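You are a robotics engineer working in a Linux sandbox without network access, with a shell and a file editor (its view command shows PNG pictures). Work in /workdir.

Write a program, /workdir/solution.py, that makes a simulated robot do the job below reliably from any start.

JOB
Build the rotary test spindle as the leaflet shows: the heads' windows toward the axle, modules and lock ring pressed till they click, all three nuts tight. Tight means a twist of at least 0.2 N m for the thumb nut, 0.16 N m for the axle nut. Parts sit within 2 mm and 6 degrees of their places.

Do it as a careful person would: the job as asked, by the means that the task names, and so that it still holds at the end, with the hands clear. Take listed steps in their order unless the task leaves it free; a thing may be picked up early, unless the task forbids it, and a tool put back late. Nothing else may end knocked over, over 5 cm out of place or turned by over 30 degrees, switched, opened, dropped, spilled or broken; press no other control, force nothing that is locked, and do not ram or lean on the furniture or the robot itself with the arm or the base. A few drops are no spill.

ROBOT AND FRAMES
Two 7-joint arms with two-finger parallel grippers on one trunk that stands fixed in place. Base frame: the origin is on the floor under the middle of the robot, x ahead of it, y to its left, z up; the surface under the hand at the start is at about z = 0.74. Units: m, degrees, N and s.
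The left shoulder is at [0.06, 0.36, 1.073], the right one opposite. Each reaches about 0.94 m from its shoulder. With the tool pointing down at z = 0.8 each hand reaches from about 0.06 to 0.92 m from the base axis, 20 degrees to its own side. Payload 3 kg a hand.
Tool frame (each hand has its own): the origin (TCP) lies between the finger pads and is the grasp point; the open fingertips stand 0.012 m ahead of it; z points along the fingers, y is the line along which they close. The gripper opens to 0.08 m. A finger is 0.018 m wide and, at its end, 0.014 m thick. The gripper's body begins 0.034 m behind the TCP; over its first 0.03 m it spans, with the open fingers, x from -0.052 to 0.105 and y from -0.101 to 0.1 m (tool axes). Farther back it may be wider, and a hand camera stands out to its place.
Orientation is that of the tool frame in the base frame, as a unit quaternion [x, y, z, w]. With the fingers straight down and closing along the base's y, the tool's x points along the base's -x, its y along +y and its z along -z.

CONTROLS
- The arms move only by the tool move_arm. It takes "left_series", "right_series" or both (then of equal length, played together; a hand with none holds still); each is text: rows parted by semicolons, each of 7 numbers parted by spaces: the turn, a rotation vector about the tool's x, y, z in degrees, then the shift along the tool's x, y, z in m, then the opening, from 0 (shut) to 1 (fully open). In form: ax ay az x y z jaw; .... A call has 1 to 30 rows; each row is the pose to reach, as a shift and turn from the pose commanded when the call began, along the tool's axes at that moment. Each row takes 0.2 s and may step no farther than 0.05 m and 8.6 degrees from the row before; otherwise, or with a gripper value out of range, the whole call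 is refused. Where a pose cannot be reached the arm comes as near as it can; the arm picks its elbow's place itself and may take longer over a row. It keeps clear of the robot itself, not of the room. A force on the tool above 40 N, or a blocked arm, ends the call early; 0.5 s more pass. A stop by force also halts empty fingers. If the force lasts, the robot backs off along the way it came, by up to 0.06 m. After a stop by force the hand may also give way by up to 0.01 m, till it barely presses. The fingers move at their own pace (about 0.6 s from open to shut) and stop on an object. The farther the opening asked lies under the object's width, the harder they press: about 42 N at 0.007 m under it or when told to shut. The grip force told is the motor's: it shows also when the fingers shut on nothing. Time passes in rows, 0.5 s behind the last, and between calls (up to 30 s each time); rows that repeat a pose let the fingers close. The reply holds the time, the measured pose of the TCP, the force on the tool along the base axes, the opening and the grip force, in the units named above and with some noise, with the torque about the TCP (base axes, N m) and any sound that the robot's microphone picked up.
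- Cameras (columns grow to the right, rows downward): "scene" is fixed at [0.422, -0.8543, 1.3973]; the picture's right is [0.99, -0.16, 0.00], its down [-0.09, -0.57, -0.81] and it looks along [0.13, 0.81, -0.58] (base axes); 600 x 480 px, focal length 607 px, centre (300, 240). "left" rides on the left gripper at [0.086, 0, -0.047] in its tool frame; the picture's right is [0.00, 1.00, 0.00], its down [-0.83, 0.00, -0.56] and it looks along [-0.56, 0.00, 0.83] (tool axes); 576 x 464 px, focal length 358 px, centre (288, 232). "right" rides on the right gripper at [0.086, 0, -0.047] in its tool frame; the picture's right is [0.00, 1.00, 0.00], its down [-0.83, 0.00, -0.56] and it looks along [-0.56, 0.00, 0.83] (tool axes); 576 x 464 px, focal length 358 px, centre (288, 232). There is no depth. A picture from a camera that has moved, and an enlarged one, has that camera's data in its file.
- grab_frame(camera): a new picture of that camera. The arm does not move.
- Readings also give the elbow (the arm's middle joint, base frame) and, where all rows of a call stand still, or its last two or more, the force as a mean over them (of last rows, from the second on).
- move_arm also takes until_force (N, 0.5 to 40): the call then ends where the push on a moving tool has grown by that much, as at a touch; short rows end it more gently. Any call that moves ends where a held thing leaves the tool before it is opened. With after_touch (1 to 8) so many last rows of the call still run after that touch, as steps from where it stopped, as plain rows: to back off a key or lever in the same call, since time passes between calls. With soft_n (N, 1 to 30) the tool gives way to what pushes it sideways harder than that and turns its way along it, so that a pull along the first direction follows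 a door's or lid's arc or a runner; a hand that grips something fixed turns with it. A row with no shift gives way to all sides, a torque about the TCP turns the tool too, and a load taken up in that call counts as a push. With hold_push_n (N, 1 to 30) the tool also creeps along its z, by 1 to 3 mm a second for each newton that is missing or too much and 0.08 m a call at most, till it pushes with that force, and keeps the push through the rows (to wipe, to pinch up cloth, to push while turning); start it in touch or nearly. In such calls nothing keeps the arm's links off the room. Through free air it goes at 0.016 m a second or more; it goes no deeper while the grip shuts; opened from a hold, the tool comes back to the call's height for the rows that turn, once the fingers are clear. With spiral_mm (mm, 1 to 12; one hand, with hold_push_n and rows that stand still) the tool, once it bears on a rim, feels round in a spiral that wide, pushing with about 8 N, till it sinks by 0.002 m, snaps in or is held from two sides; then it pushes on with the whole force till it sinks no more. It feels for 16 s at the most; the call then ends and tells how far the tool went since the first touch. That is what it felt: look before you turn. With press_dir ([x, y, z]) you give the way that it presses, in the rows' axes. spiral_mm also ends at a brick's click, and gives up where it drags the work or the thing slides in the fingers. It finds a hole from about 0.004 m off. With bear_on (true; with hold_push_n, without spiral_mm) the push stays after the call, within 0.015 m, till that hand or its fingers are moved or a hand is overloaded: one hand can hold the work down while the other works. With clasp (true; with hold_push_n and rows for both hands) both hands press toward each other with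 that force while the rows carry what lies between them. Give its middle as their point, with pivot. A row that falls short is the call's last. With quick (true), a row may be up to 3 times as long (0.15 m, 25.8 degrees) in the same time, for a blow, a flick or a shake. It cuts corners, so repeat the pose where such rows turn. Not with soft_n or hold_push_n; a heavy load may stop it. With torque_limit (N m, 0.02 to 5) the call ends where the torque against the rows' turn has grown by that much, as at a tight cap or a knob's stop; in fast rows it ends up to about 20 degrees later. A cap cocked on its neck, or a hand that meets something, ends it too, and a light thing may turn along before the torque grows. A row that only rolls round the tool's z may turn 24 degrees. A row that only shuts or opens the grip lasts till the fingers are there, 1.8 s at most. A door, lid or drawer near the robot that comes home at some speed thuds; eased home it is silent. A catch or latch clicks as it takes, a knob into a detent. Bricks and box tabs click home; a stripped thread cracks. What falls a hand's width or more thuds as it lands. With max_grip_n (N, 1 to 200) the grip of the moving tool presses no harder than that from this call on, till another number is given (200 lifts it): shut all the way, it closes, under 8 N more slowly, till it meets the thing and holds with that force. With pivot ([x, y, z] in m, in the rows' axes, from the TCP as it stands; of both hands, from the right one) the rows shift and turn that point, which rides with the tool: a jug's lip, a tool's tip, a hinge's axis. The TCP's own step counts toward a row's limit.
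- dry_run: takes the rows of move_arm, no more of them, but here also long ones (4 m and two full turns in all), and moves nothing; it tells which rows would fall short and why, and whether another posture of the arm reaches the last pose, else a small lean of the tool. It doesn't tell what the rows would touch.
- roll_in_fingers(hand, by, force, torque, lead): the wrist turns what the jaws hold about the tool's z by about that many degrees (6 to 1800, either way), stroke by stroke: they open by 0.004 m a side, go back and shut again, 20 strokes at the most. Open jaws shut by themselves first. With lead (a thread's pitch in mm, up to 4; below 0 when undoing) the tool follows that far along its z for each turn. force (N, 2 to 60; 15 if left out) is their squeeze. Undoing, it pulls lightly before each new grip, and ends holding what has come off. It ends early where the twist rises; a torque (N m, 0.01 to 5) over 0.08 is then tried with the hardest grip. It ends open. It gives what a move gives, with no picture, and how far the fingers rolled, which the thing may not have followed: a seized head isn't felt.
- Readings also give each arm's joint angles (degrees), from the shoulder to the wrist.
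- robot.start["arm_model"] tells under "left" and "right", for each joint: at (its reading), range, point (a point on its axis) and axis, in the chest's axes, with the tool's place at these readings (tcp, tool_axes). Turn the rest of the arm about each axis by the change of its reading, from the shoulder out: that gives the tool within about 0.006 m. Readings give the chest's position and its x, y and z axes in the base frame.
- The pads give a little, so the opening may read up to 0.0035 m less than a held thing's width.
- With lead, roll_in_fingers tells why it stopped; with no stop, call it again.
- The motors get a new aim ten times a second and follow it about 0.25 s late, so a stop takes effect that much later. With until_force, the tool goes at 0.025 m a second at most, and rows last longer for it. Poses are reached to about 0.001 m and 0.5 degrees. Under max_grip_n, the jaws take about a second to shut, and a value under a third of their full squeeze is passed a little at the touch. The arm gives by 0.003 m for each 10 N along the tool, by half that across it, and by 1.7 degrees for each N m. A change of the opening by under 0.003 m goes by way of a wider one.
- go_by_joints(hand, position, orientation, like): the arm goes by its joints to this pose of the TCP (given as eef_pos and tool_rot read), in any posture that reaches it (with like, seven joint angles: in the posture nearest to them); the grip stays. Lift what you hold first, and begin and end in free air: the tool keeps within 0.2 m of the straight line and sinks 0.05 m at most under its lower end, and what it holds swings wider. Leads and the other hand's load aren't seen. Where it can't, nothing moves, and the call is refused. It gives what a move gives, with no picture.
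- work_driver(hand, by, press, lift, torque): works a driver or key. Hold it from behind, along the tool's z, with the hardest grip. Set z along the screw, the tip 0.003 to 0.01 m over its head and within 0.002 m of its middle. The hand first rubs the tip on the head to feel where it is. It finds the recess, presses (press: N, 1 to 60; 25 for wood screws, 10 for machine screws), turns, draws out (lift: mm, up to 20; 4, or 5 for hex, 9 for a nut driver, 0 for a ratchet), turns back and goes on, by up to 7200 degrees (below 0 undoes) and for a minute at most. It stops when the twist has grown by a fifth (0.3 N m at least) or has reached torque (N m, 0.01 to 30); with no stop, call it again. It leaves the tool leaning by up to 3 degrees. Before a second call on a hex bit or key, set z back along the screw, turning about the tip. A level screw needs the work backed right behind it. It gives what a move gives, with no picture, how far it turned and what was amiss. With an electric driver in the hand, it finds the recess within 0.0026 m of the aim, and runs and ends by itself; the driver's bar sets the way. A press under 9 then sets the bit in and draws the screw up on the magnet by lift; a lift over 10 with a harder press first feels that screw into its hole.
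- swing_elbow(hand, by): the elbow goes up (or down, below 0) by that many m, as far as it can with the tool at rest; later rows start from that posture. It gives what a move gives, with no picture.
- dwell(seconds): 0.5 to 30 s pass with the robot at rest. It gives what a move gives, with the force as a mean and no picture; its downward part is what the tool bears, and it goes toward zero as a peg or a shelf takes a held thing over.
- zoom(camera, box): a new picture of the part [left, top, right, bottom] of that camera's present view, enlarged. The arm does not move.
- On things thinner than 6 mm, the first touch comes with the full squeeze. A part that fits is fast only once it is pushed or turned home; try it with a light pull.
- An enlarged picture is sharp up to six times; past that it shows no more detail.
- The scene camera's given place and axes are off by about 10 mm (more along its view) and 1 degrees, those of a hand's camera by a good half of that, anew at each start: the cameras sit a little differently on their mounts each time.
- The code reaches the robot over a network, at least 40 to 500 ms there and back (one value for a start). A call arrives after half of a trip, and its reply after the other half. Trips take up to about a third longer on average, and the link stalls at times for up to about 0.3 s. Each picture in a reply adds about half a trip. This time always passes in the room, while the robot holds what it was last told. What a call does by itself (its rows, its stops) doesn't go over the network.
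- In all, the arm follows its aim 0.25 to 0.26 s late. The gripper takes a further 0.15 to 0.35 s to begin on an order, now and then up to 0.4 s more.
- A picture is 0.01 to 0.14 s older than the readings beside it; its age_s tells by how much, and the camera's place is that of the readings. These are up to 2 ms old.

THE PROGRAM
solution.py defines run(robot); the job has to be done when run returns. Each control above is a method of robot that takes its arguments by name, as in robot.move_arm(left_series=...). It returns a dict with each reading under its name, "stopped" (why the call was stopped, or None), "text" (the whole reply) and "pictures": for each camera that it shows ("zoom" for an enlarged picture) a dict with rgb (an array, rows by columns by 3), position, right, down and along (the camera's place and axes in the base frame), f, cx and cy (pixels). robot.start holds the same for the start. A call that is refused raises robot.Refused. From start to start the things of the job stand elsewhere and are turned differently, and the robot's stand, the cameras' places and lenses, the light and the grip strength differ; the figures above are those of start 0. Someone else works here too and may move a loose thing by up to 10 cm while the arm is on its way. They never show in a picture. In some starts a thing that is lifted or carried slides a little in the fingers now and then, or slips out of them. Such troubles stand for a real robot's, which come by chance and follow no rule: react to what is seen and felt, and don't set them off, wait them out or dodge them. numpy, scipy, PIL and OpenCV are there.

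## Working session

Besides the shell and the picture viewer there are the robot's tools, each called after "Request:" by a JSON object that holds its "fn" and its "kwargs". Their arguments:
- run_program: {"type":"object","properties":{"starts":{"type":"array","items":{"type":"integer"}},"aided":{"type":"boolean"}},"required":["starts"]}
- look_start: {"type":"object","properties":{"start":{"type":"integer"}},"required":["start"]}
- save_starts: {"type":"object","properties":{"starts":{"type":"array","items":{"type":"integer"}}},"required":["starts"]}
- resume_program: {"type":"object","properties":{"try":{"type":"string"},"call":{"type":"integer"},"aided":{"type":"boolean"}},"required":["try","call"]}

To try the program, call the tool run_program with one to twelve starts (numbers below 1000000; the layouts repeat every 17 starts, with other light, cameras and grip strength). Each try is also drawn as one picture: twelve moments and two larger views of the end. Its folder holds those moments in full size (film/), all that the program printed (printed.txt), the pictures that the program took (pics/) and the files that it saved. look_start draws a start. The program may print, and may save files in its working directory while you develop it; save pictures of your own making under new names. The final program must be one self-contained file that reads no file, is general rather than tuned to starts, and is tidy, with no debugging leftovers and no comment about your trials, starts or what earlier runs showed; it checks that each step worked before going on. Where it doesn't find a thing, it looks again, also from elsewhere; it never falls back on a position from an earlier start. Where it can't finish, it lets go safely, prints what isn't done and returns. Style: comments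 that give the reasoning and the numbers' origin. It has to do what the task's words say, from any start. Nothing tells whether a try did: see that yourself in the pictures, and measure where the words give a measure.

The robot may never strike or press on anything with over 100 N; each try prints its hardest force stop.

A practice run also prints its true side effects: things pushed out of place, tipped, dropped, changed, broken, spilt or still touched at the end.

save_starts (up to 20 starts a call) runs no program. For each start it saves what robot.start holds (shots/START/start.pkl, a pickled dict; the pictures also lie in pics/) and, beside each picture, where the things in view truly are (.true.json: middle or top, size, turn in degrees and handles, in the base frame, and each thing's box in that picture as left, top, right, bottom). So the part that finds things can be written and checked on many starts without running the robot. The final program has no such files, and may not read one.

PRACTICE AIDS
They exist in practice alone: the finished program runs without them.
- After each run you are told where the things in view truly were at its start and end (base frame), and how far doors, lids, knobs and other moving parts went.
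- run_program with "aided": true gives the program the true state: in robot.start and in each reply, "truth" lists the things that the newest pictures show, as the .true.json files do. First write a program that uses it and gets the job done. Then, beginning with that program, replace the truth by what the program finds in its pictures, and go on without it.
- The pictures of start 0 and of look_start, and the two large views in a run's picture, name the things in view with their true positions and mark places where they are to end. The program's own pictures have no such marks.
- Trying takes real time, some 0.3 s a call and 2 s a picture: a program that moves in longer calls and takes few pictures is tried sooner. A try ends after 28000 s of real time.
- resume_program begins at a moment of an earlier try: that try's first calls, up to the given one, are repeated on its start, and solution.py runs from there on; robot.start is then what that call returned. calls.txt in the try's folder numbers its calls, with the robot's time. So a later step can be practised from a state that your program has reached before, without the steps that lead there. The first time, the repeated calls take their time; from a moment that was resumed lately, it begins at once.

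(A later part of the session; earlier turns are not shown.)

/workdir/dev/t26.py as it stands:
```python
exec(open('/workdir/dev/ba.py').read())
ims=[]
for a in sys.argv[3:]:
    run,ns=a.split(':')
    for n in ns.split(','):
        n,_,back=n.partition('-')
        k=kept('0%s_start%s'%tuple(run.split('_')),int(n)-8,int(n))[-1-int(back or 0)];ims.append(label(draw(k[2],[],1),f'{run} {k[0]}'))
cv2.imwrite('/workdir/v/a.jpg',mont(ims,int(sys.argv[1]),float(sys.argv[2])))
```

Request:
{"fn": "run_program", "kwargs": {"starts": [17,20,21,22,23,24,29,30,52,36]}}

```text
start 17: the program ran to its end; ended at 1857 s after 908 calls; force stops 0; side effects: none; picture: runs/025_start17/film.png
truly, at the start (base frame, m): head bracket middle [0.412, 0.232, 0.747], turned 21.0 degrees; read head middle [0.662, 0.191, 0.749], turned -97.0 degrees; ball bearing middle [0.516, -0.366, 0.744], turned -91.0 degrees; head bracket middle [0.681, 0.15, 0.751], turned 7.0 degrees; read head middle [0.794, -0.125, 0.745], turned 145.0 degrees; ball bearing middle [0.545, 0.034, 0.744], turned -45.0 degrees; bubble level middle [0.707, 0.206, 0.75], turned -179.0 degrees; bearing spacer middle [0.689, -0.244, 0.75], turned 21.0 degrees; spindle hub middle [0.617, -0.283, 0.761], turned -90.0 degrees; code disc middle [0.705, -0.36, 0.75], turned -90.0 degrees; thumb nut middle [0.792, 0.083, 0.747], turned 0.0 degrees; interface module middle [0.596, 0.253, 0.76], turned -63.0 degrees; thumb nut middle [0.837, 0.354, 0.747], turned 75.0 degrees; interface module middle [0.837, 0.279, 0.756], turned -4.0 degrees; lock ring middle [0.827, -0.289, 0.745], turned 12.0 degrees; axle nut middle [0.454, -0.225, 0.749], turned -35.0 degrees
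truly, at the end (base frame, m): head bracket middle [0.659, 0.042, 0.763], turned 90.0 degrees; read head middle [0.659, -0.064, 0.773], turned -90.0 degrees; head bracket middle [0.659, -0.079, 0.763], turned -90.0 degrees; read head middle [0.658, 0.026, 0.773], turned 90.0 degrees; ball bearing middle [0.659, -0.019, 0.802], turned -47.0 degrees; bubble level middle [0.611, -0.085, 0.762], turned 137.0 degrees; spindle hub middle [0.659, -0.018, 0.793], turned -70.0 degrees; code disc middle [0.659, -0.018, 0.786], turned -163.0 degrees; thumb nut middle [0.659, -0.099, 0.775], turned 52.0 degrees; interface module middle [0.709, 0.047, 0.772], turned -90.0 degrees; thumb nut middle [0.659, 0.061, 0.775], turned 165.0 degrees; interface module middle [0.709, -0.085, 0.772], turned -90.0 degrees; lock ring middle [0.659, -0.018, 0.798], turned 36.0 degrees; axle nut middle [0.659, -0.019, 0.816], turned 99.0 degrees; kitting tray middle [0.675, -0.305, 0.744], turned -90.0 degrees; kitting tray middle [0.675, 0.265, 0.744], turned -90.0 degrees
The spindle is built.

start 20: the program ran to its end; ended at 1833 s after 931 calls; force stops 0; side effects: none; picture: runs/025_start20/film.png
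truly, at the start (base frame, m): head bracket middle [0.434, 0.433, 0.747], turned 91.0 degrees; read head middle [0.615, 0.382, 0.749], turned 149.0 degrees; ball bearing middle [0.446, -0.203, 0.744], turned -179.0 degrees; head bracket middle [0.418, 0.203, 0.747], turned -91.0 degrees; read head middle [0.788, -0.064, 0.745], turned -156.0 degrees; ball bearing middle [0.492, -0.14, 0.744], turned -44.0 degrees; bubble level middle [0.494, 0.158, 0.746], turned -133.0 degrees; bearing spacer middle [0.758, -0.138, 0.75], turned -143.0 degrees; spindle hub middle [0.915, -0.258, 0.757], turned 110.0 degrees; code disc middle [0.648, -0.263, 0.75], turned 108.0 degrees; thumb nut middle [0.507, -0.006, 0.747], turned 8.0 degrees; interface module middle [0.731, 0.2, 0.76], turned 169.0 degrees; thumb nut middle [0.665, 0.307, 0.751], turned 63.0 degrees; interface module middle [0.802, 0.492, 0.756], turned 167.0 degrees; lock ring middle [0.43, -0.293, 0.745], turned -147.0 degrees; axle nut middle [0.442, -0.021, 0.749], turned 170.0 degrees
truly, at the end (base frame, m): head bracket middle [0.657, 0.091, 0.763], turned 90.0 degrees; read head middle [0.657, 0.075, 0.773], turned 90.0 degrees; head bracket middle [0.657, -0.03, 0.763], turned -90.0 degrees; bubble level middle [0.609, -0.035, 0.762], turned 152.0 degrees; spindle hub middle [0.657, 0.03, 0.793], turned 159.0 degrees; code disc middle [0.657, 0.03, 0.786], turned 120.0 degrees; thumb nut middle [0.657, 0.11, 0.775], turned 143.0 degrees; interface module middle [0.707, -0.036, 0.772], turned 90.0 degrees; thumb nut middle [0.657, -0.05, 0.775], turned 145.0 degrees; interface module middle [0.707, 0.096, 0.772], turned 90.0 degrees; lock ring middle [0.657, 0.03, 0.798], turned -124.0 degrees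; axle nut middle [0.657, 0.03, 0.816], turned -32.0 degrees; kitting tray middle [0.681, 0.303, 0.744], turned -88.0 degrees; kitting tray middle [0.675, -0.255, 0.744], turned -90.0 degrees
The spindle is built.

start 21: the program ran to its end; ended at 1835 s after 970 calls; force stops 0; side effects: none; picture: runs/025_start21/film.png
truly, at the start (base frame, m): head bracket middle [0.454, -0.011, 0.747], turned -156.0 degrees; read head middle [0.684, 0.145, 0.749], turned 144.0 degrees; ball bearing middle [0.5, -0.141, 0.744], turned 112.0 degrees; head bracket middle [0.44, 0.133, 0.747], turned -97.0 degrees; read head middle [0.816, 0.04, 0.745], turned 94.0 degrees; ball bearing middle [0.825, -0.434, 0.744], turned -5.0 degrees; bubble level middle [0.51, -0.081, 0.746], turned -27.0 degrees; bearing spacer middle [0.67, -0.343, 0.75], turned -174.0 degrees; spindle hub middle [0.471, -0.235, 0.757], turned 23.0 degrees; code disc middle [0.705, -0.46, 0.75], turned -90.0 degrees; thumb nut middle [0.882, 0.272, 0.747], turned 106.0 degrees; interface module middle [0.685, 0.246, 0.76], turned -151.0 degrees; thumb nut middle [0.539, -0.015, 0.747], turned -118.0 degrees; interface module middle [0.817, 0.214, 0.756], turned 152.0 degrees; lock ring middle [0.456, -0.351, 0.745], turned -64.0 degrees; axle nut middle [0.447, -0.494, 0.749], turned -76.0 degrees
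truly, at the end (base frame, m): head bracket middle [0.659, -0.059, 0.763], turned 90.0 degrees; read head middle [0.659, -0.075, 0.773], turned 90.0 degrees; head bracket middle [0.659, -0.18, 0.763], turned -90.0 degrees; read head middle [0.659, -0.164, 0.773], turned -90.0 degrees; ball bearing middle [0.659, -0.119, 0.802], turned 72.0 degrees; bubble level middle [0.611, -0.186, 0.762], turned -81.0 degrees; spindle hub middle [0.66, -0.119, 0.793], turned 27.0 degrees; code disc middle [0.66, -0.12, 0.786], turned -103.0 degrees; thumb nut middle [0.659, -0.199, 0.775], turned 147.0 degrees; interface module middle [0.709, -0.185, 0.772], turned 90.0 degrees; thumb nut middle [0.659, -0.039, 0.775], turned -12.0 degrees; interface module middle [0.709, -0.053, 0.772], turned 90.0 degrees; lock ring middle [0.66, -0.119, 0.798], turned -45.0 degrees; axle nut middle [0.659, -0.119, 0.816], turned 108.0 degrees; kitting tray middle [0.675, -0.405, 0.744], turned -90.0 degrees
The spindle is built.

start 22: the program ran to its end; ended at 1736 s after 946 calls; force stops 0; side effects: none; picture: runs/025_start22/film.png
truly, at the start (base frame, m): head bracket middle [0.82, 0.43, 0.747], turned 143.0 degrees; read head middle [0.58, 0.464, 0.745], turned -129.0 degrees; ball bearing middle [0.714, -0.106, 0.744], turned 86.0 degrees; head bracket middle [0.658, 0.349, 0.751], turned -58.0 degrees; read head middle [0.802, 0.362, 0.745], turned 35.0 degrees; ball bearing middle [0.597, 0.164, 0.744], turned 45.0 degrees; bubble level middle [0.376, 0.249, 0.746], turned 73.0 degrees; bearing spacer middle [0.715, 0.004, 0.746], turned -24.0 degrees; spindle hub middle [0.444, -0.074, 0.757], turned 96.0 degrees; code disc middle [0.666, -0.349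, 0.75], turned -94.0 degrees; thumb nut middle [0.892, 0.26, 0.747], turned 33.0 degrees; interface module middle [0.811, 0.291, 0.756], turned -134.0 degrees; thumb nut middle [0.511, 0.431, 0.749], turned 35.0 degrees; interface module middle [0.566, 0.307, 0.76], turned -119.0 degrees; lock ring middle [0.387, -0.161, 0.745], turned -154.0 degrees; axle nut middle [0.561, -0.279, 0.753], turned 175.0 degrees
truly, at the end (base frame, m): head bracket middle [0.608, 0.09, 0.763], turned 91.0 degrees; ball bearing middle [0.608, 0.029, 0.802], turned 94.0 degrees; head bracket middle [0.608, -0.031, 0.763], turned -90.0 degrees; read head middle [0.609, 0.074, 0.773], turned 91.0 degrees; bubble level middle [0.56, -0.037, 0.762], turned -22.0 degrees; spindle hub middle [0.608, 0.029, 0.793], turned 105.0 degrees; code disc middle [0.608, 0.03, 0.786], turned -66.0 degrees; thumb nut middle [0.608, 0.109, 0.775], turned 168.0 degrees; interface module middle [0.659, -0.036, 0.772], turned -90.0 degrees; thumb nut middle [0.609, -0.051, 0.775], turned 75.0 degrees; interface module middle [0.658, 0.096, 0.772], turned -90.0 degrees; lock ring middle [0.608, 0.029, 0.798], turned -155.0 degrees; axle nut middle [0.608, 0.029, 0.816], turned -29.0 degrees; kitting tray middle [0.625, 0.315, 0.744], turned -90.0 degrees; kitting tray middle [0.64, -0.292, 0.744], turned -94.0 degrees
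The spindle is built.

start 23: the program ran to its end; ended at 1462 s after 713 calls; force stops 0; side effects: none; picture: runs/025_start23/film.png
truly, at the start (base frame, m): head bracket middle [0.557, 0.078, 0.751], turned -25.0 degrees; read head middle [0.763, 0.125, 0.745], turned -107.0 degrees; ball bearing middle [0.473, -0.097, 0.744], turned -69.0 degrees; head bracket middle [0.576, 0.267, 0.747], turned 54.0 degrees; read head middle [0.555, 0.009, 0.749], turned -136.0 degrees; ball bearing middle [0.586, -0.418, 0.748], turned -164.0 degrees; bubble level middle [0.624, 0.064, 0.75], turned 114.0 degrees; bearing spacer middle [0.734, -0.207, 0.746], turned 124.0 degrees; spindle hub middle [0.374, -0.193, 0.757], turned 92.0 degrees; code disc middle [0.655, -0.51, 0.75], turned -90.0 degrees; thumb nut middle [0.669, 0.161, 0.751], turned 15.0 degrees; interface module middle [0.444, 0.073, 0.756], turned -42.0 degrees; thumb nut middle [0.396, 0.098, 0.747], turned 59.0 degrees; interface module middle [0.549, 0.33, 0.756], turned -67.0 degrees; lock ring middle [0.389, -0.386, 0.745], turned 37.0 degrees; axle nut middle [0.807, -0.484, 0.749], turned -7.0 degrees
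truly, at the end (base frame, m): head bracket middle [0.608, -0.11, 0.763], turned 90.0 degrees; read head middle [0.609, -0.215, 0.773], turned -89.0 degrees; ball bearing middle [0.609, -0.17, 0.782], turned -89.0 degrees; head bracket middle [0.609, -0.23, 0.763], turned -89.0 degrees; read head middle [0.608, -0.125, 0.773], turned 90.0 degrees; bubble level middle [0.561, -0.236, 0.762], turned 70.0 degrees; bearing spacer middle [0.609, -0.17, 0.792], turned -55.0 degrees; spindle hub middle [0.609, -0.17, 0.793], turned 76.0 degrees; code disc middle [0.61, -0.171, 0.786], turned -56.0 degrees; thumb nut middle [0.609, -0.25, 0.775], turned 94.0 degrees; interface module middle [0.659, -0.104, 0.772], turned -90.0 degrees; thumb nut middle [0.608, -0.09, 0.775], turned 141.0 degrees; interface module middle [0.659, -0.236, 0.772], turned -90.0 degrees; lock ring middle [0.609, -0.17, 0.798], turned 58.0 degrees; axle nut middle [0.609, -0.17, 0.816], turned 170.0 degrees; kitting tray middle [0.625, -0.455, 0.744], turned -90.0 degrees
The spindle is built.

start 24: the program ran to its end; ended at 1248 s after 697 calls; force stops 0; side effects: none; picture: runs/025_start24/film.png
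truly, at the start (base frame, m): head bracket middle [0.759, 0.208, 0.747], turned 76.0 degrees; read head middle [0.713, 0.156, 0.749], turned -155.0 degrees; ball bearing middle [0.732, -0.012, 0.744], turned -94.0 degrees; head bracket middle [0.685, 0.47, 0.747], turned -109.0 degrees; read head middle [0.459, 0.318, 0.745], turned -90.0 degrees; ball bearing middle [0.699, -0.231, 0.744], turned -6.0 degrees; bubble level middle [0.473, 0.166, 0.746], turned 130.0 degrees; bearing spacer middle [0.536, -0.154, 0.746], turned 146.0 degrees; spindle hub middle [0.456, -0.093, 0.757], turned -78.0 degrees; code disc middle [0.562, -0.352, 0.75], turned -86.0 degrees; thumb nut middle [0.55, 0.19, 0.751], turned -69.0 degrees; interface module middle [0.796, 0.366, 0.756], turned -22.0 degrees; thumb nut middle [0.4, 0.293, 0.747], turned -63.0 degrees; interface module middle [0.697, 0.373, 0.76], turned -177.0 degrees; lock ring middle [0.501, -0.463, 0.745], turned -165.0 degrees; axle nut middle [0.708, -0.286, 0.749], turned 83.0 degrees
truly, at the end (base frame, m): head bracket middle [0.607, -0.08, 0.763], turned -90.0 degrees; read head middle [0.607, -0.065, 0.773], turned -90.0 degrees; ball bearing middle [0.606, -0.02, 0.802], turned -170.0 degrees; head bracket middle [0.606, 0.041, 0.763], turned 91.0 degrees; read head middle [0.606, 0.025, 0.773], turned 91.0 degrees; ball bearing middle [0.606, -0.02, 0.782], turned 13.0 degrees; bubble level middle [0.559, -0.087, 0.762], turned 62.0 degrees; bearing spacer middle [0.606, -0.02, 0.792], turned 156.0 degrees; spindle hub middle [0.606, -0.02, 0.793], turned -79.0 degrees; code disc middle [0.606, -0.019, 0.786], turned -47.0 degrees; thumb nut middle [0.607, -0.1, 0.775], turned 16.0 degrees;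 interface module middle [0.657, -0.086, 0.772], turned 90.0 degrees; thumb nut middle [0.606, 0.06, 0.775], turned 38.0 degrees; interface module middle [0.656, 0.046, 0.772], turned 91.0 degrees; lock ring middle [0.606, -0.02, 0.798], turned -170.0 degrees; axle nut middle [0.606, -0.02, 0.816], turned -123.0 degrees
The spindle is built.

start 29: the program ran to its end; ended at 1780 s after 906 calls; force stops 0; side effects: none; picture: runs/025_start29/film.png
truly, at the start (base frame, m): head bracket middle [0.611, 0.221, 0.751], turned 51.0 degrees; read head middle [0.858, 0.19, 0.745], turned -143.0 degrees; ball bearing middle [0.782, -0.193, 0.744], turned -175.0 degrees; head bracket middle [0.73, 0.237, 0.751], turned 12.0 degrees; read head middle [0.581, 0.059, 0.749], turned 73.0 degrees; ball bearing middle [0.813, -0.413, 0.744], turned 48.0 degrees; bubble level middle [0.751, 0.29, 0.75], turned 75.0 degrees; bearing spacer middle [0.521, -0.179, 0.746], turned -143.0 degrees; spindle hub middle [0.606, -0.409, 0.761], turned -24.0 degrees; code disc middle [0.705, -0.46, 0.75], turned -90.0 degrees; thumb nut middle [0.625, 0.086, 0.751], turned 78.0 degrees; interface module middle [0.792, 0.119, 0.756], turned -125.0 degrees; thumb nut middle [0.679, 0.071, 0.751], turned 149.0 degrees; interface module middle [0.404, 0.184, 0.756], turned 6.0 degrees; lock ring middle [0.641, -0.299, 0.749], turned -9.0 degrees; axle nut middle [0.798, -0.306, 0.749], turned -89.0 degrees
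truly, at the end (base frame, m): head bracket middle [0.657, -0.06, 0.763], turned 90.0 degrees; read head middle [0.658, -0.165, 0.773], turned -89.0 degrees; ball bearing middle [0.658, -0.12, 0.782], turned -125.0 degrees; head bracket middle [0.658, -0.18, 0.763], turned -89.0 degrees; read head middle [0.658, -0.075, 0.773], turned 90.0 degrees; ball bearing middle [0.658, -0.12, 0.802], turned 130.0 degrees; bubble level middle [0.611, -0.187, 0.762], turned -10.0 degrees; bearing spacer middle [0.658, -0.12, 0.792], turned -134.0 degrees; spindle hub middle [0.658, -0.12, 0.793], turned -43.0 degrees; code disc middle [0.658, -0.121, 0.786], turned -61.0 degrees; thumb nut middle [0.657, -0.04, 0.775], turned -100.0 degrees; interface module middle [0.709, -0.185, 0.772], turned 90.0 degrees; thumb nut middle [0.659, -0.2, 0.775], turned -138.0 degrees; interface module middle [0.707, -0.053, 0.772], turned -89.0 degrees; lock ring middle [0.658, -0.12, 0.798], turned -23.0 degrees; axle nut middle [0.658, -0.12, 0.816], turned 107.0 degrees
The spindle is built.

start 30: the program ran to its end; ended at 1886 s after 871 calls; force stops 0; side effects: none; picture: runs/025_start30/film.png
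truly, at the start (base frame, m): head bracket middle [0.696, 0.225, 0.751], turned -64.0 degrees; read head middle [0.548, -0.022, 0.745], turned 22.0 degrees; ball bearing middle [0.772, -0.554, 0.744], turned 17.0 degrees; head bracket middle [0.591, 0.083, 0.751], turned 100.0 degrees; read head middle [0.534, -0.094, 0.745], turned -177.0 degrees; ball bearing middle [0.635, -0.374, 0.748], turned -26.0 degrees; bubble level middle [0.613, 0.143, 0.75], turned -166.0 degrees; bearing spacer middle [0.763, -0.192, 0.746], turned -69.0 degrees; spindle hub middle [0.485, -0.036, 0.757], turned -41.0 degrees; code disc middle [0.733, -0.415, 0.75], turned -81.0 degrees; thumb nut middle [0.755, 0.328, 0.748], turned 158.0 degrees; interface module middle [0.823, 0.121, 0.756], turned -105.0 degrees; thumb nut middle [0.872, 0.089, 0.747], turned 87.0 degrees; interface module middle [0.765, -0.049, 0.756], turned 103.0 degrees; lock ring middle [0.504, -0.361, 0.745], turned 6.0 degrees; axle nut middle [0.84, -0.538, 0.749], turned -161.0 degrees
truly, at the end (base frame, m): head bracket middle [0.659, -0.18, 0.763], turned -89.0 degrees; read head middle [0.658, -0.074, 0.773], turned 91.0 degrees; ball bearing middle [0.658, -0.119, 0.802], turned 39.0 degrees; head bracket middle [0.658, -0.059, 0.763], turned 91.0 degrees; read head middle [0.659, -0.164, 0.773], turned -89.0 degrees; bubble level middle [0.611, -0.186, 0.762], turned 145.0 degrees; spindle hub middle [0.658, -0.119, 0.793], turned -50.0 degrees; code disc middle [0.658, -0.119, 0.786], turned -36.0 degrees; thumb nut middle [0.657, -0.039, 0.775], turned -73.0 degrees; interface module middle [0.709, -0.185, 0.772], turned -89.0 degrees; thumb nut middle [0.659, -0.199, 0.775], turned 132.0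 degrees; interface module middle [0.707, -0.053, 0.772], turned 91.0 degrees; lock ring middle [0.658, -0.119, 0.798], turned 30.0 degrees; axle nut middle [0.658, -0.119, 0.816], turned 35.0 degrees; kitting tray middle [0.692, -0.377, 0.744], turned -93.0 degrees
The spindle is built.

start 52: the program ran to its end; ended at 1779 s after 708 calls; force stops 0; side effects: none; picture: runs/025_start52/film.png
truly, at the start (base frame, m): head bracket middle [0.463, 0.154, 0.747], turned 172.0 degrees; read head middle [0.458, 0.222, 0.745], turned 29.0 degrees; ball bearing middle [0.657, -0.205, 0.748], turned 83.0 degrees; head bracket middle [0.807, 0.36, 0.747], turned 155.0 degrees; read head middle [0.766, 0.008, 0.745], turned 159.0 degrees; ball bearing middle [0.455, -0.014, 0.744], turned 72.0 degrees; bubble level middle [0.566, 0.18, 0.75], turned -171.0 degrees; bearing spacer middle [0.543, -0.107, 0.746], turned -78.0 degrees; spindle hub middle [0.456, 0.065, 0.757], turned 135.0 degrees; code disc middle [0.602, -0.367, 0.75], turned -114.0 degrees; thumb nut middle [0.59, 0.351, 0.751], turned 18.0 degrees; interface module middle [0.65, 0.242, 0.76], turned 16.0 degrees; thumb nut middle [0.752, 0.112, 0.747], turned -60.0 degrees; interface module middle [0.368, 0.111, 0.756], turned -159.0 degrees; lock ring middle [0.532, -0.273, 0.749], turned -155.0 degrees; axle nut middle [0.622, -0.273, 0.753], turned 138.0 degrees
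truly, at the end (base frame, m): 
Stopped, as the thumb nut has been turned.
Not fitted: thumb nut, read head, read head, bubble level, interface module, interface module, ball bearing, bearing spacer, ball bearing, spindle hub, code disc, lock ring, axle nut.

start 36: the program ran to its end; ended at 1749 s after 875 calls; force stops 0; side effects: none; picture: runs/025_start36/film.png
truly, at the start (base frame, m): head bracket middle [0.461, 0.268, 0.747], turned 114.0 degrees; read head middle [0.895, 0.379, 0.745], turned 70.0 degrees; ball bearing middle [0.802, -0.141, 0.744], turned 119.0 degrees; head bracket middle [0.722, 0.426, 0.747], turned 27.0 degrees; read head middle [0.509, 0.394, 0.745], turned 115.0 degrees; ball bearing middle [0.462, -0.36, 0.744], turned -50.0 degrees; bubble level middle [0.68, 0.367, 0.75], turned -144.0 degrees; bearing spacer middle [0.78, 0.059, 0.746], turned -115.0 degrees; spindle hub middle [0.551, -0.182, 0.757], turned 155.0 degrees; code disc middle [0.736, -0.376, 0.75], turned -91.0 degrees; thumb nut middle [0.702, 0.278, 0.751], turned -121.0 degrees; interface module middle [0.628, 0.312, 0.76], turned 137.0 degrees; thumb nut middle [0.613, 0.15, 0.751], turned -90.0 degrees; interface module middle [0.728, 0.11, 0.756], turned 48.0 degrees; lock ring middle [0.718, -0.247, 0.749], turned -64.0 degrees; axle nut middle [0.791, -0.025, 0.749], turned -174.0 degrees
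truly, at the end (base frame, m): head bracket middle [0.659, 0.041, 0.763], turned 89.0 degrees; read head middle [0.658, -0.064, 0.773], turned -90.0 degrees; ball bearing middle [0.659, -0.02, 0.802], turned 178.0 degrees; head bracket middle [0.658, -0.08, 0.763], turned -90.0 degrees; read head middle [0.659, 0.025, 0.773], turned 89.0 degrees; ball bearing middle [0.659, -0.02, 0.782], turned -21.0 degrees; bubble level middle [0.611, -0.086, 0.762], turned 120.0 degrees; spindle hub middle [0.659, -0.019, 0.793], turned -31.0 degrees; code disc middle [0.659, -0.019, 0.786], turned -68.0 degrees; thumb nut middle [0.658, -0.1, 0.775], turned -42.0 degrees; interface module middle [0.709, 0.046, 0.772], turned 90.0 degrees; thumb nut middle [0.659, 0.06, 0.775], turned 23.0 degrees; interface module middle [0.709, -0.086, 0.772], turned 89.0 degrees; lock ring middle [0.659, -0.019, 0.798], turned -53.0 degrees; axle nut middle [0.659, -0.02, 0.816], turned 24.0 degrees; kitting tray middle [0.675, 0.265, 0.744], turned -90.0 degrees
The spindle is built.
```

```bash
cd /workdir; cat > dev/tr.sh <<'E'
python3 /workdir/dev/sum.py "$@" | sed -E 's/ <[0-9]+ go_by[^>]*>//g; s/ [LrP]-?[0-9]+\.[0-9]//g; s/ [0-9]+[TF][0-9]+//g; s/ ST0.0 \.*//; s/<snap>//; s/ \((left|right) hand\): the held thing left the tool; the/ SLIP/; s/is not where it was/GONE/; s/(head|interface|ball|bubble|spindle|code|read|bearing) (bracket|module|bearing|level|hub|disc|head|spacer)/\2/g' | grep -E '==|!|<@' | cut -c1-260
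E
sh dev/tr.sh 025
```

```text
== 025_start17
215 head !DROP ?(660,103,745 t0 0.93)
258 head !DROP B0.3,0.3 ?(708,-31,761 t0 0.98)
332 head STAGE !DROP ?(636,102,745 t0 0.92)
408 leve !DROP B-2.3,0.3 ?(616,-59,762 t0 0.97)
615 disc !DROP ?(677,-138,838 t89 0.35) ?(658,-169,832 t91 0.30) ?(580,212,794 t103 0.43) ?(612,162,818 t135 0.26) ?(716,-99,849 t104 0.19) ?(705,-115,780 t128 0.30)
692 disc !no disc was found ?(650,33,851 t90 0.29) ?(677,-169,756 t7 0.81)
740 disc H0.6 !DROP B3.3,0.4 ?(592,-34,767 t24 0.93)
841 nut B0.1,1.0 !real time 2599 cpu 257 MB 307 sim 1857
== 025_start20
41 brac !DROP ?(456,399,747 t0 0.99)
104 brac !bracket GONE ?(372,147,747 t0 0.96)
319 head !DROP ?(743,-46,745 t0 0.92)
377 head H0.5 !DROP B2.9,0.3 ?(593,14,761 t177 0.97)
439 head !head GONE ?(517,2,750 t90 0.95)
538 modu !DROP ?(713,157,756 t0 0.87)
698 hub STAGE !DROP ?(599,-218,761 t0 0.70)
769 disc !DROP ?(656,-139,753 t3 0.90)
863 nut B-0.0,1.0 !real time 2607 cpu 281 MB 303 sim 1832
== 025_start21
292 leve !DROP ?(532,-102,746 t0 0.93)
355 modu !DROP B5.4,0.2 ?(717,-28,747 t75 0.54) ?(711,-50,766 t107 0.44) ?(723,275,751 t129 0.18) ?(595,-78,763 t154 0.50) ?(614,-189,774 t66 0.50) ?(451,2,740 t90 0.00)
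463 modu !no module was found ?(718,-28,747 t75 0.51) ?(712,-187,754 t101 0.56) ?(721,272,744 t90 0.06) ?(591,-105,748 t177 0.27) ?(875,-144,752 t41 0.58) ?(785,155,759 t104 0.23)
523 modu !no module was found ?(707,8,755 t90 0.73)
551 modu STAGE !DROP ?(606,-29,772 t90 0.99)
608 modu <thud> !DROP ?(516,-62,756 t0 0.95)
714 bear !DROP ?(768,-320,750 t11 1.00)
810 disc !DROP ?(685,-319,752 t2 0.85)
904 nut PL0.3,0.2,0.8 B-0.1,1.0 !real time 2560 cpu 266 MB 302 sim 1835
== 025_start22
62 brac !DROP ?(666,151,747 t176 0.99)
118 brac !bracket GONE ?(445,90,747 t176 0.90)
170 brac STAGE !DROP !missing 'thumb nut' ?(440,87,747 t0 0.88)
318 nut !no thumb nut was found ?(724,331,736 t83 0.29) ?(511,431,749 t18 0.89)
458 head STAGE !DROP ?(481,279,745 t0 0.86)
536 leve !DROP ?(494,61,746 t0 0.99)
733 disc !DROP !missing 'disc' ?(627,-106,767 t24 0.84)
792 disc !DROP ?(477,-13,746 t0 0.84)
878 nut B-0.2,0.9 !real time 2476 cpu 265 MB 307 sim 1736
== 025_start23
159 nut STAGE !DROP ?(590,167,751 t0 0.92)
270 head !head did not find its guide STAGE
406 modu STAGE !DROP ?(430,247,756 t0 0.96)
494 spac !DROP B1.7,0.0 ?(692,-193,746 t0 0.91)
647 nut B0.2,1.0 !real time 2182 cpu 146 MB 299 sim 1461
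== 025_start24
312 modu !DROP !missing 'module' ?(738,115,746 t92 0.92)
440 spac STAGE !DROP ?(495,-57,746 t0 0.92)
500 bear !DROP ?(714,-12,744 t0 1.00)
626 nut B0.5,1.0 !real time 1957 cpu 130 MB 288 sim 1248
== 025_start29
81 nut !DROP ?(630,70,751 t0 0.91)
260 head !head GONE ?(656,87,749 t0 0.94)
377 modu !DROP ?(613,20,756 t0 0.88)
445 modu STAGE !DROP !missing 'module' ?(747,148,750 t91 0.96)
506 modu !DROP PL-0.1,0.0,0.8 B0.8,0.2 !missing 'module' ?(710,-182,750 t64 0.60) ?(706,-188,779 t13 0.96)
637 bear !DROP ?(775,293,746 t93 0.00) ?(761,-323,748 t0 1.00)
708 hub !DROP !missing 'hub' ?(759,282,746 t86 0.28) ?(630,-261,765 t25 0.96)
835 nut B0.1,0.9 !real time 2492 cpu 273 MB 306 sim 1779
== 025_start30
41 brac !DROP B-1.6,0.0 ?(590,100,751 t0 0.91)
114 brac <@125> ! 14 SLIP ?(683,110,751 t0 0.92)
189 nut !thumb nut GONE ?(576,46,745 t51 0.32) ?(755,328,748 t18 0.88)
250 nut !DROP ?(469,242,747 t0 0.91)
375 nut !DROP ?(519,47,747 t0 0.92)
711 disc !DROP ?(718,-349,750 t0 0.87)
804 nut PL-0.5,0.3,0.7 B-0.4,1.0 !real time 2612 cpu 247 MB 303 sim 1886
== 025_start36
222 head !DROP ?(589,200,749 t0 0.99)
264 head !DROP ?(601,168,749 t0 0.93)
330 head STAGE !DROP ?(612,281,749 t0 0.86)
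439 modu !DROP B-0.2,0.4 !missing 'module' ?(709,-14,762 t91 0.92)
614 hub !DROP !missing 'hub' ?(560,-135,760 t103 0.90)
675 hub !DROP !missing 'hub' ?(556,-91,760 t103 0.83)
809 nut PL-0.2,-0.1,0.8 B-0.3,0.9 !real time 2587 cpu 280 MB 294 sim 1748
== 025_start52
74 brac !bracket GONE ?(376,-84,747 t0 0.99)
111 brac <@123> ! 7 SLIP ?(381,-78,747 t0 0.99)
156 brac <@166> ! 18 SLIP !missing 'bracket' ?(511,-63,756 t16 0.99)
197 brac STAGE !DROP ?(474,-90,747 t0 0.97)
261 nut <@270> !DROP ?(556,412,751 t0 0.83)
374 nut !DROP ?(722,27,743 t2 0.79)
430 nut !thumb nut GONE ?(470,-89,743 t1 0.79) ?(456,81,737 t90 0.00)
471 nut !no thumb nut was found ?(584,-12,816 t84 0.12) ?(470,-89,743 t4 0.81) ?(459,81,737 t91 0.00)
513 nut !no thumb nut was found ?(590,96,760 t76 0.10) ?(601,-15,782 t64 0.24) ?(470,-89,743 t2 0.80)
569 nut !thumb nut GONE ?(470,-90,743 t1 0.82)
617 nut !thumb nut GONE ?(470,-90,743 t1 0.82)
664 nut !thumb nut GONE ?(469,-90,743 t3 0.79)
698 nut !thumb nut has been turned !real time 2330 cpu 479 MB 303 sim 1779
```

```bash
cd /workdir && for r in 52:'722\|470' 21:module 17:disc; do grep -B1 "# recognised.*\(${r#*:}\)" runs/025_start${r%%:*}/log.txt | grep -o '^[0-9]*' | tr '\n' ' '; echo; done; python3 dev/t26.py 4 0.65 25_52:430,430-1,569 25_21:427,427-1,427-2,551,551-1 25_17:740,740-1,740-2,656; grep -B26 'did not find' runs/025_start23/log.txt | grep '#' | cut -c1-100
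```

```text
415 
405 411 418 426 432 440 490 496 503 511 515 523 551 593 652 
657 663 670 676 684 692 721 727 788 
   # held [ 0.89 -0.01 16.15] 0.90 width 12.10 right lean 0.00
   # carried 0.05 0.94 12.10
   # plate [-0.3   0.07] [ 609.01 -169.66] 0.13 1.00
   # ===== over checkpoint 282
   # landed [ 0.25 -0.29  2.05] [ 0.3 -0.4  0.3]
   # rubbed 0.60 [ 0.45 -0.29  1.95] [-0.3 -1.5  4.2]
   # rubbed 0.90 [ 0.25 -0.29  1.95] [ 0.4 -2.1  4.4]
   # rubbed 0.50 [ 0.15 -0.29  1.95] [-1.6 -1.6  5.1]
   # rubbed 1.30 [ 0.15 -0.29  2.05] [ 1.1 -1.8  3.4]
   # rubbed 1.00 [ 0.15 -0.29  1.95] [ 0.2 -0.7  3.1]
   # rubbed 1.70 [ 0.05 -0.29  1.95] [ 0.6 -1.4  3. ]
   # rubbed 2.20 [ 0.15 -0.29  1.95] [ 1.6 -1.6  2.5]
   # TROUBLE the read head did not find its guideTraceback (most recent call last):
  File "/workdir/dev/t26.py", line 7, in <module>
    k=kept('0%s_start%s'%tuple(run.split('_')),int(n)-8,int(n))[-1-int(back or 0)];ims.append(label(draw(k[2],[],1),f'{run} {k[0]}'))
      ~~~~~~~~~~~~~~~~~~~~~~~~~~~~~~~~~~~~~~~~~~~~~~~~~~~~~~~~~^^^^^^^^^^^^^^^^^^^
IndexError: list index out of range
```

View /workdir/v/a.jpg

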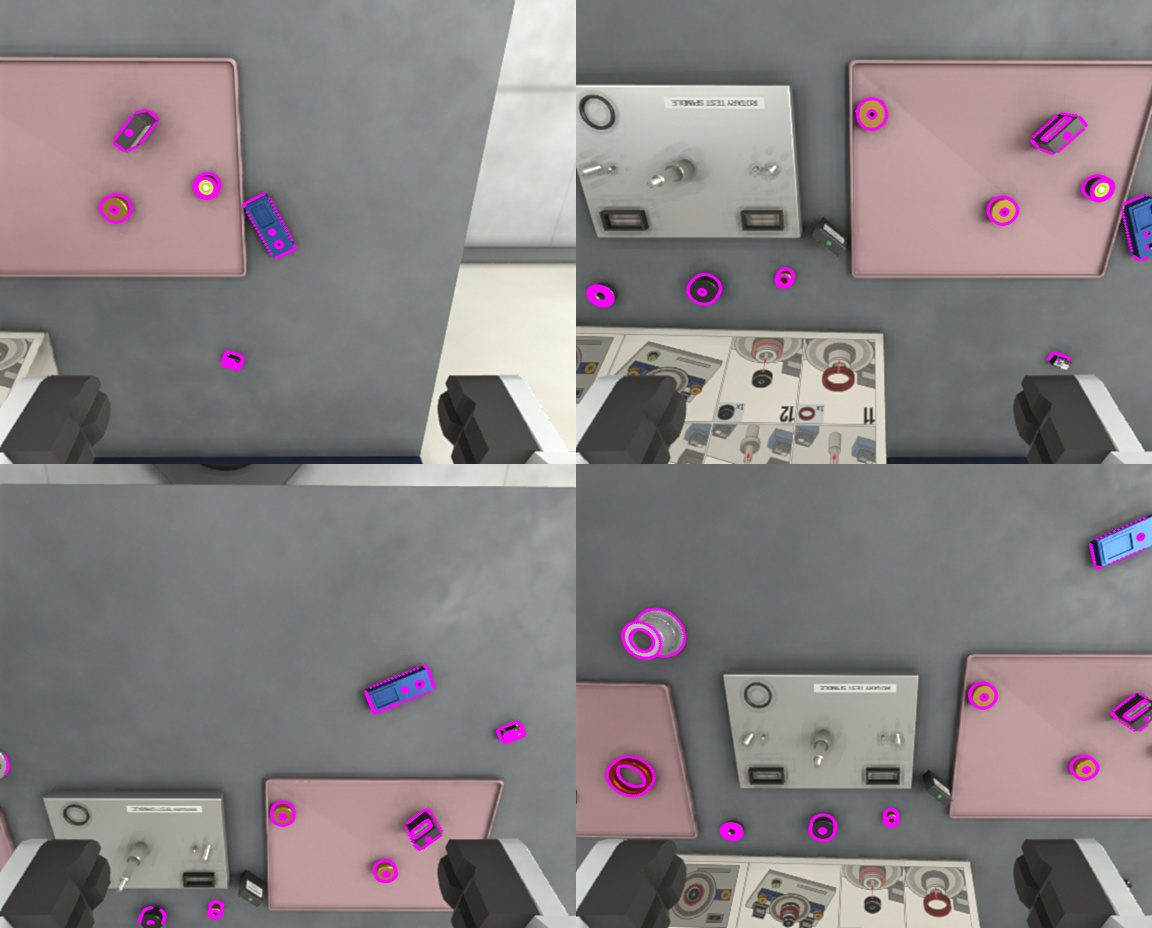

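```bash
cd /workdir && python3 dev/t26.py 4 0.62 25_52:415,415-1,415-2 25_23:281 25_21:405,405-1,405-2,551 25_17:727,727-1,727-2,650 || rm v/a.jpg; sed -n '/^28[3-6] /p' runs/025_start23/log.txt | cut -c1-200;  sed -n '/^270 /p' runs/025_start52/log.txt | cut -c1-20,170-320
```

```text
283 move_arm right=5:-0.01038 -0.02046 0.02419 0.187 0.143 8.827 0 until_force=3.0 -> t=606.5 p=[608.6,-124.3,785.7] yaw=89.8 z=[-0.0,-0.2] F=[0.3,-0.4,0.3] T=[0.02,0.0,-0.01] w=12.1 g=27.6 q=[5,36,18
284 move_arm right=14:0 0 0 -0.158 0.141 -0 0 hold_push_n=4.0 press_dir=[-0.001, -0.0, 1.0] -> t=610.1 p=[608.8,-124.3,785.6] yaw=89.8 z=[0.1,-0.2] F=[-0.3,-1.5,4.2] T=[0.0,0.01,0.02] w=12.1 g=27.5 q=
285 move_arm right=14:0 0 0 0 0 0 0 hold_push_n=4.0 press_dir=[-0.001, -0.0, 1.0] -> t=613.8 p=[608.6,-124.3,785.6] yaw=89.8 z=[0.2,-0.2] F=[0.4,-2.1,4.4] T=[-0.03,0.02,-0.03] w=12.1 g=27.1 q=[5,36,18
286 move_arm right=14:0 0 0 0 0 0 0 hold_push_n=4.0 press_dir=[-0.001, -0.0, 1.0] -> t=617.4 p=[608.5,-124.3,785.6] yaw=89.8 z=[0.1,-0.2] F=[-1.6,-1.6,5.1] T=[-0.04,0.04,0.0] w=12.1 g=26.8 q=[5,37,18,
270 move_arm left=1724.4 q=[10,24,-4,129,4,27,-26] STOP stopped in row 8 (left hand): the held thing left the tool; the commanded pose is now the measured one
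```

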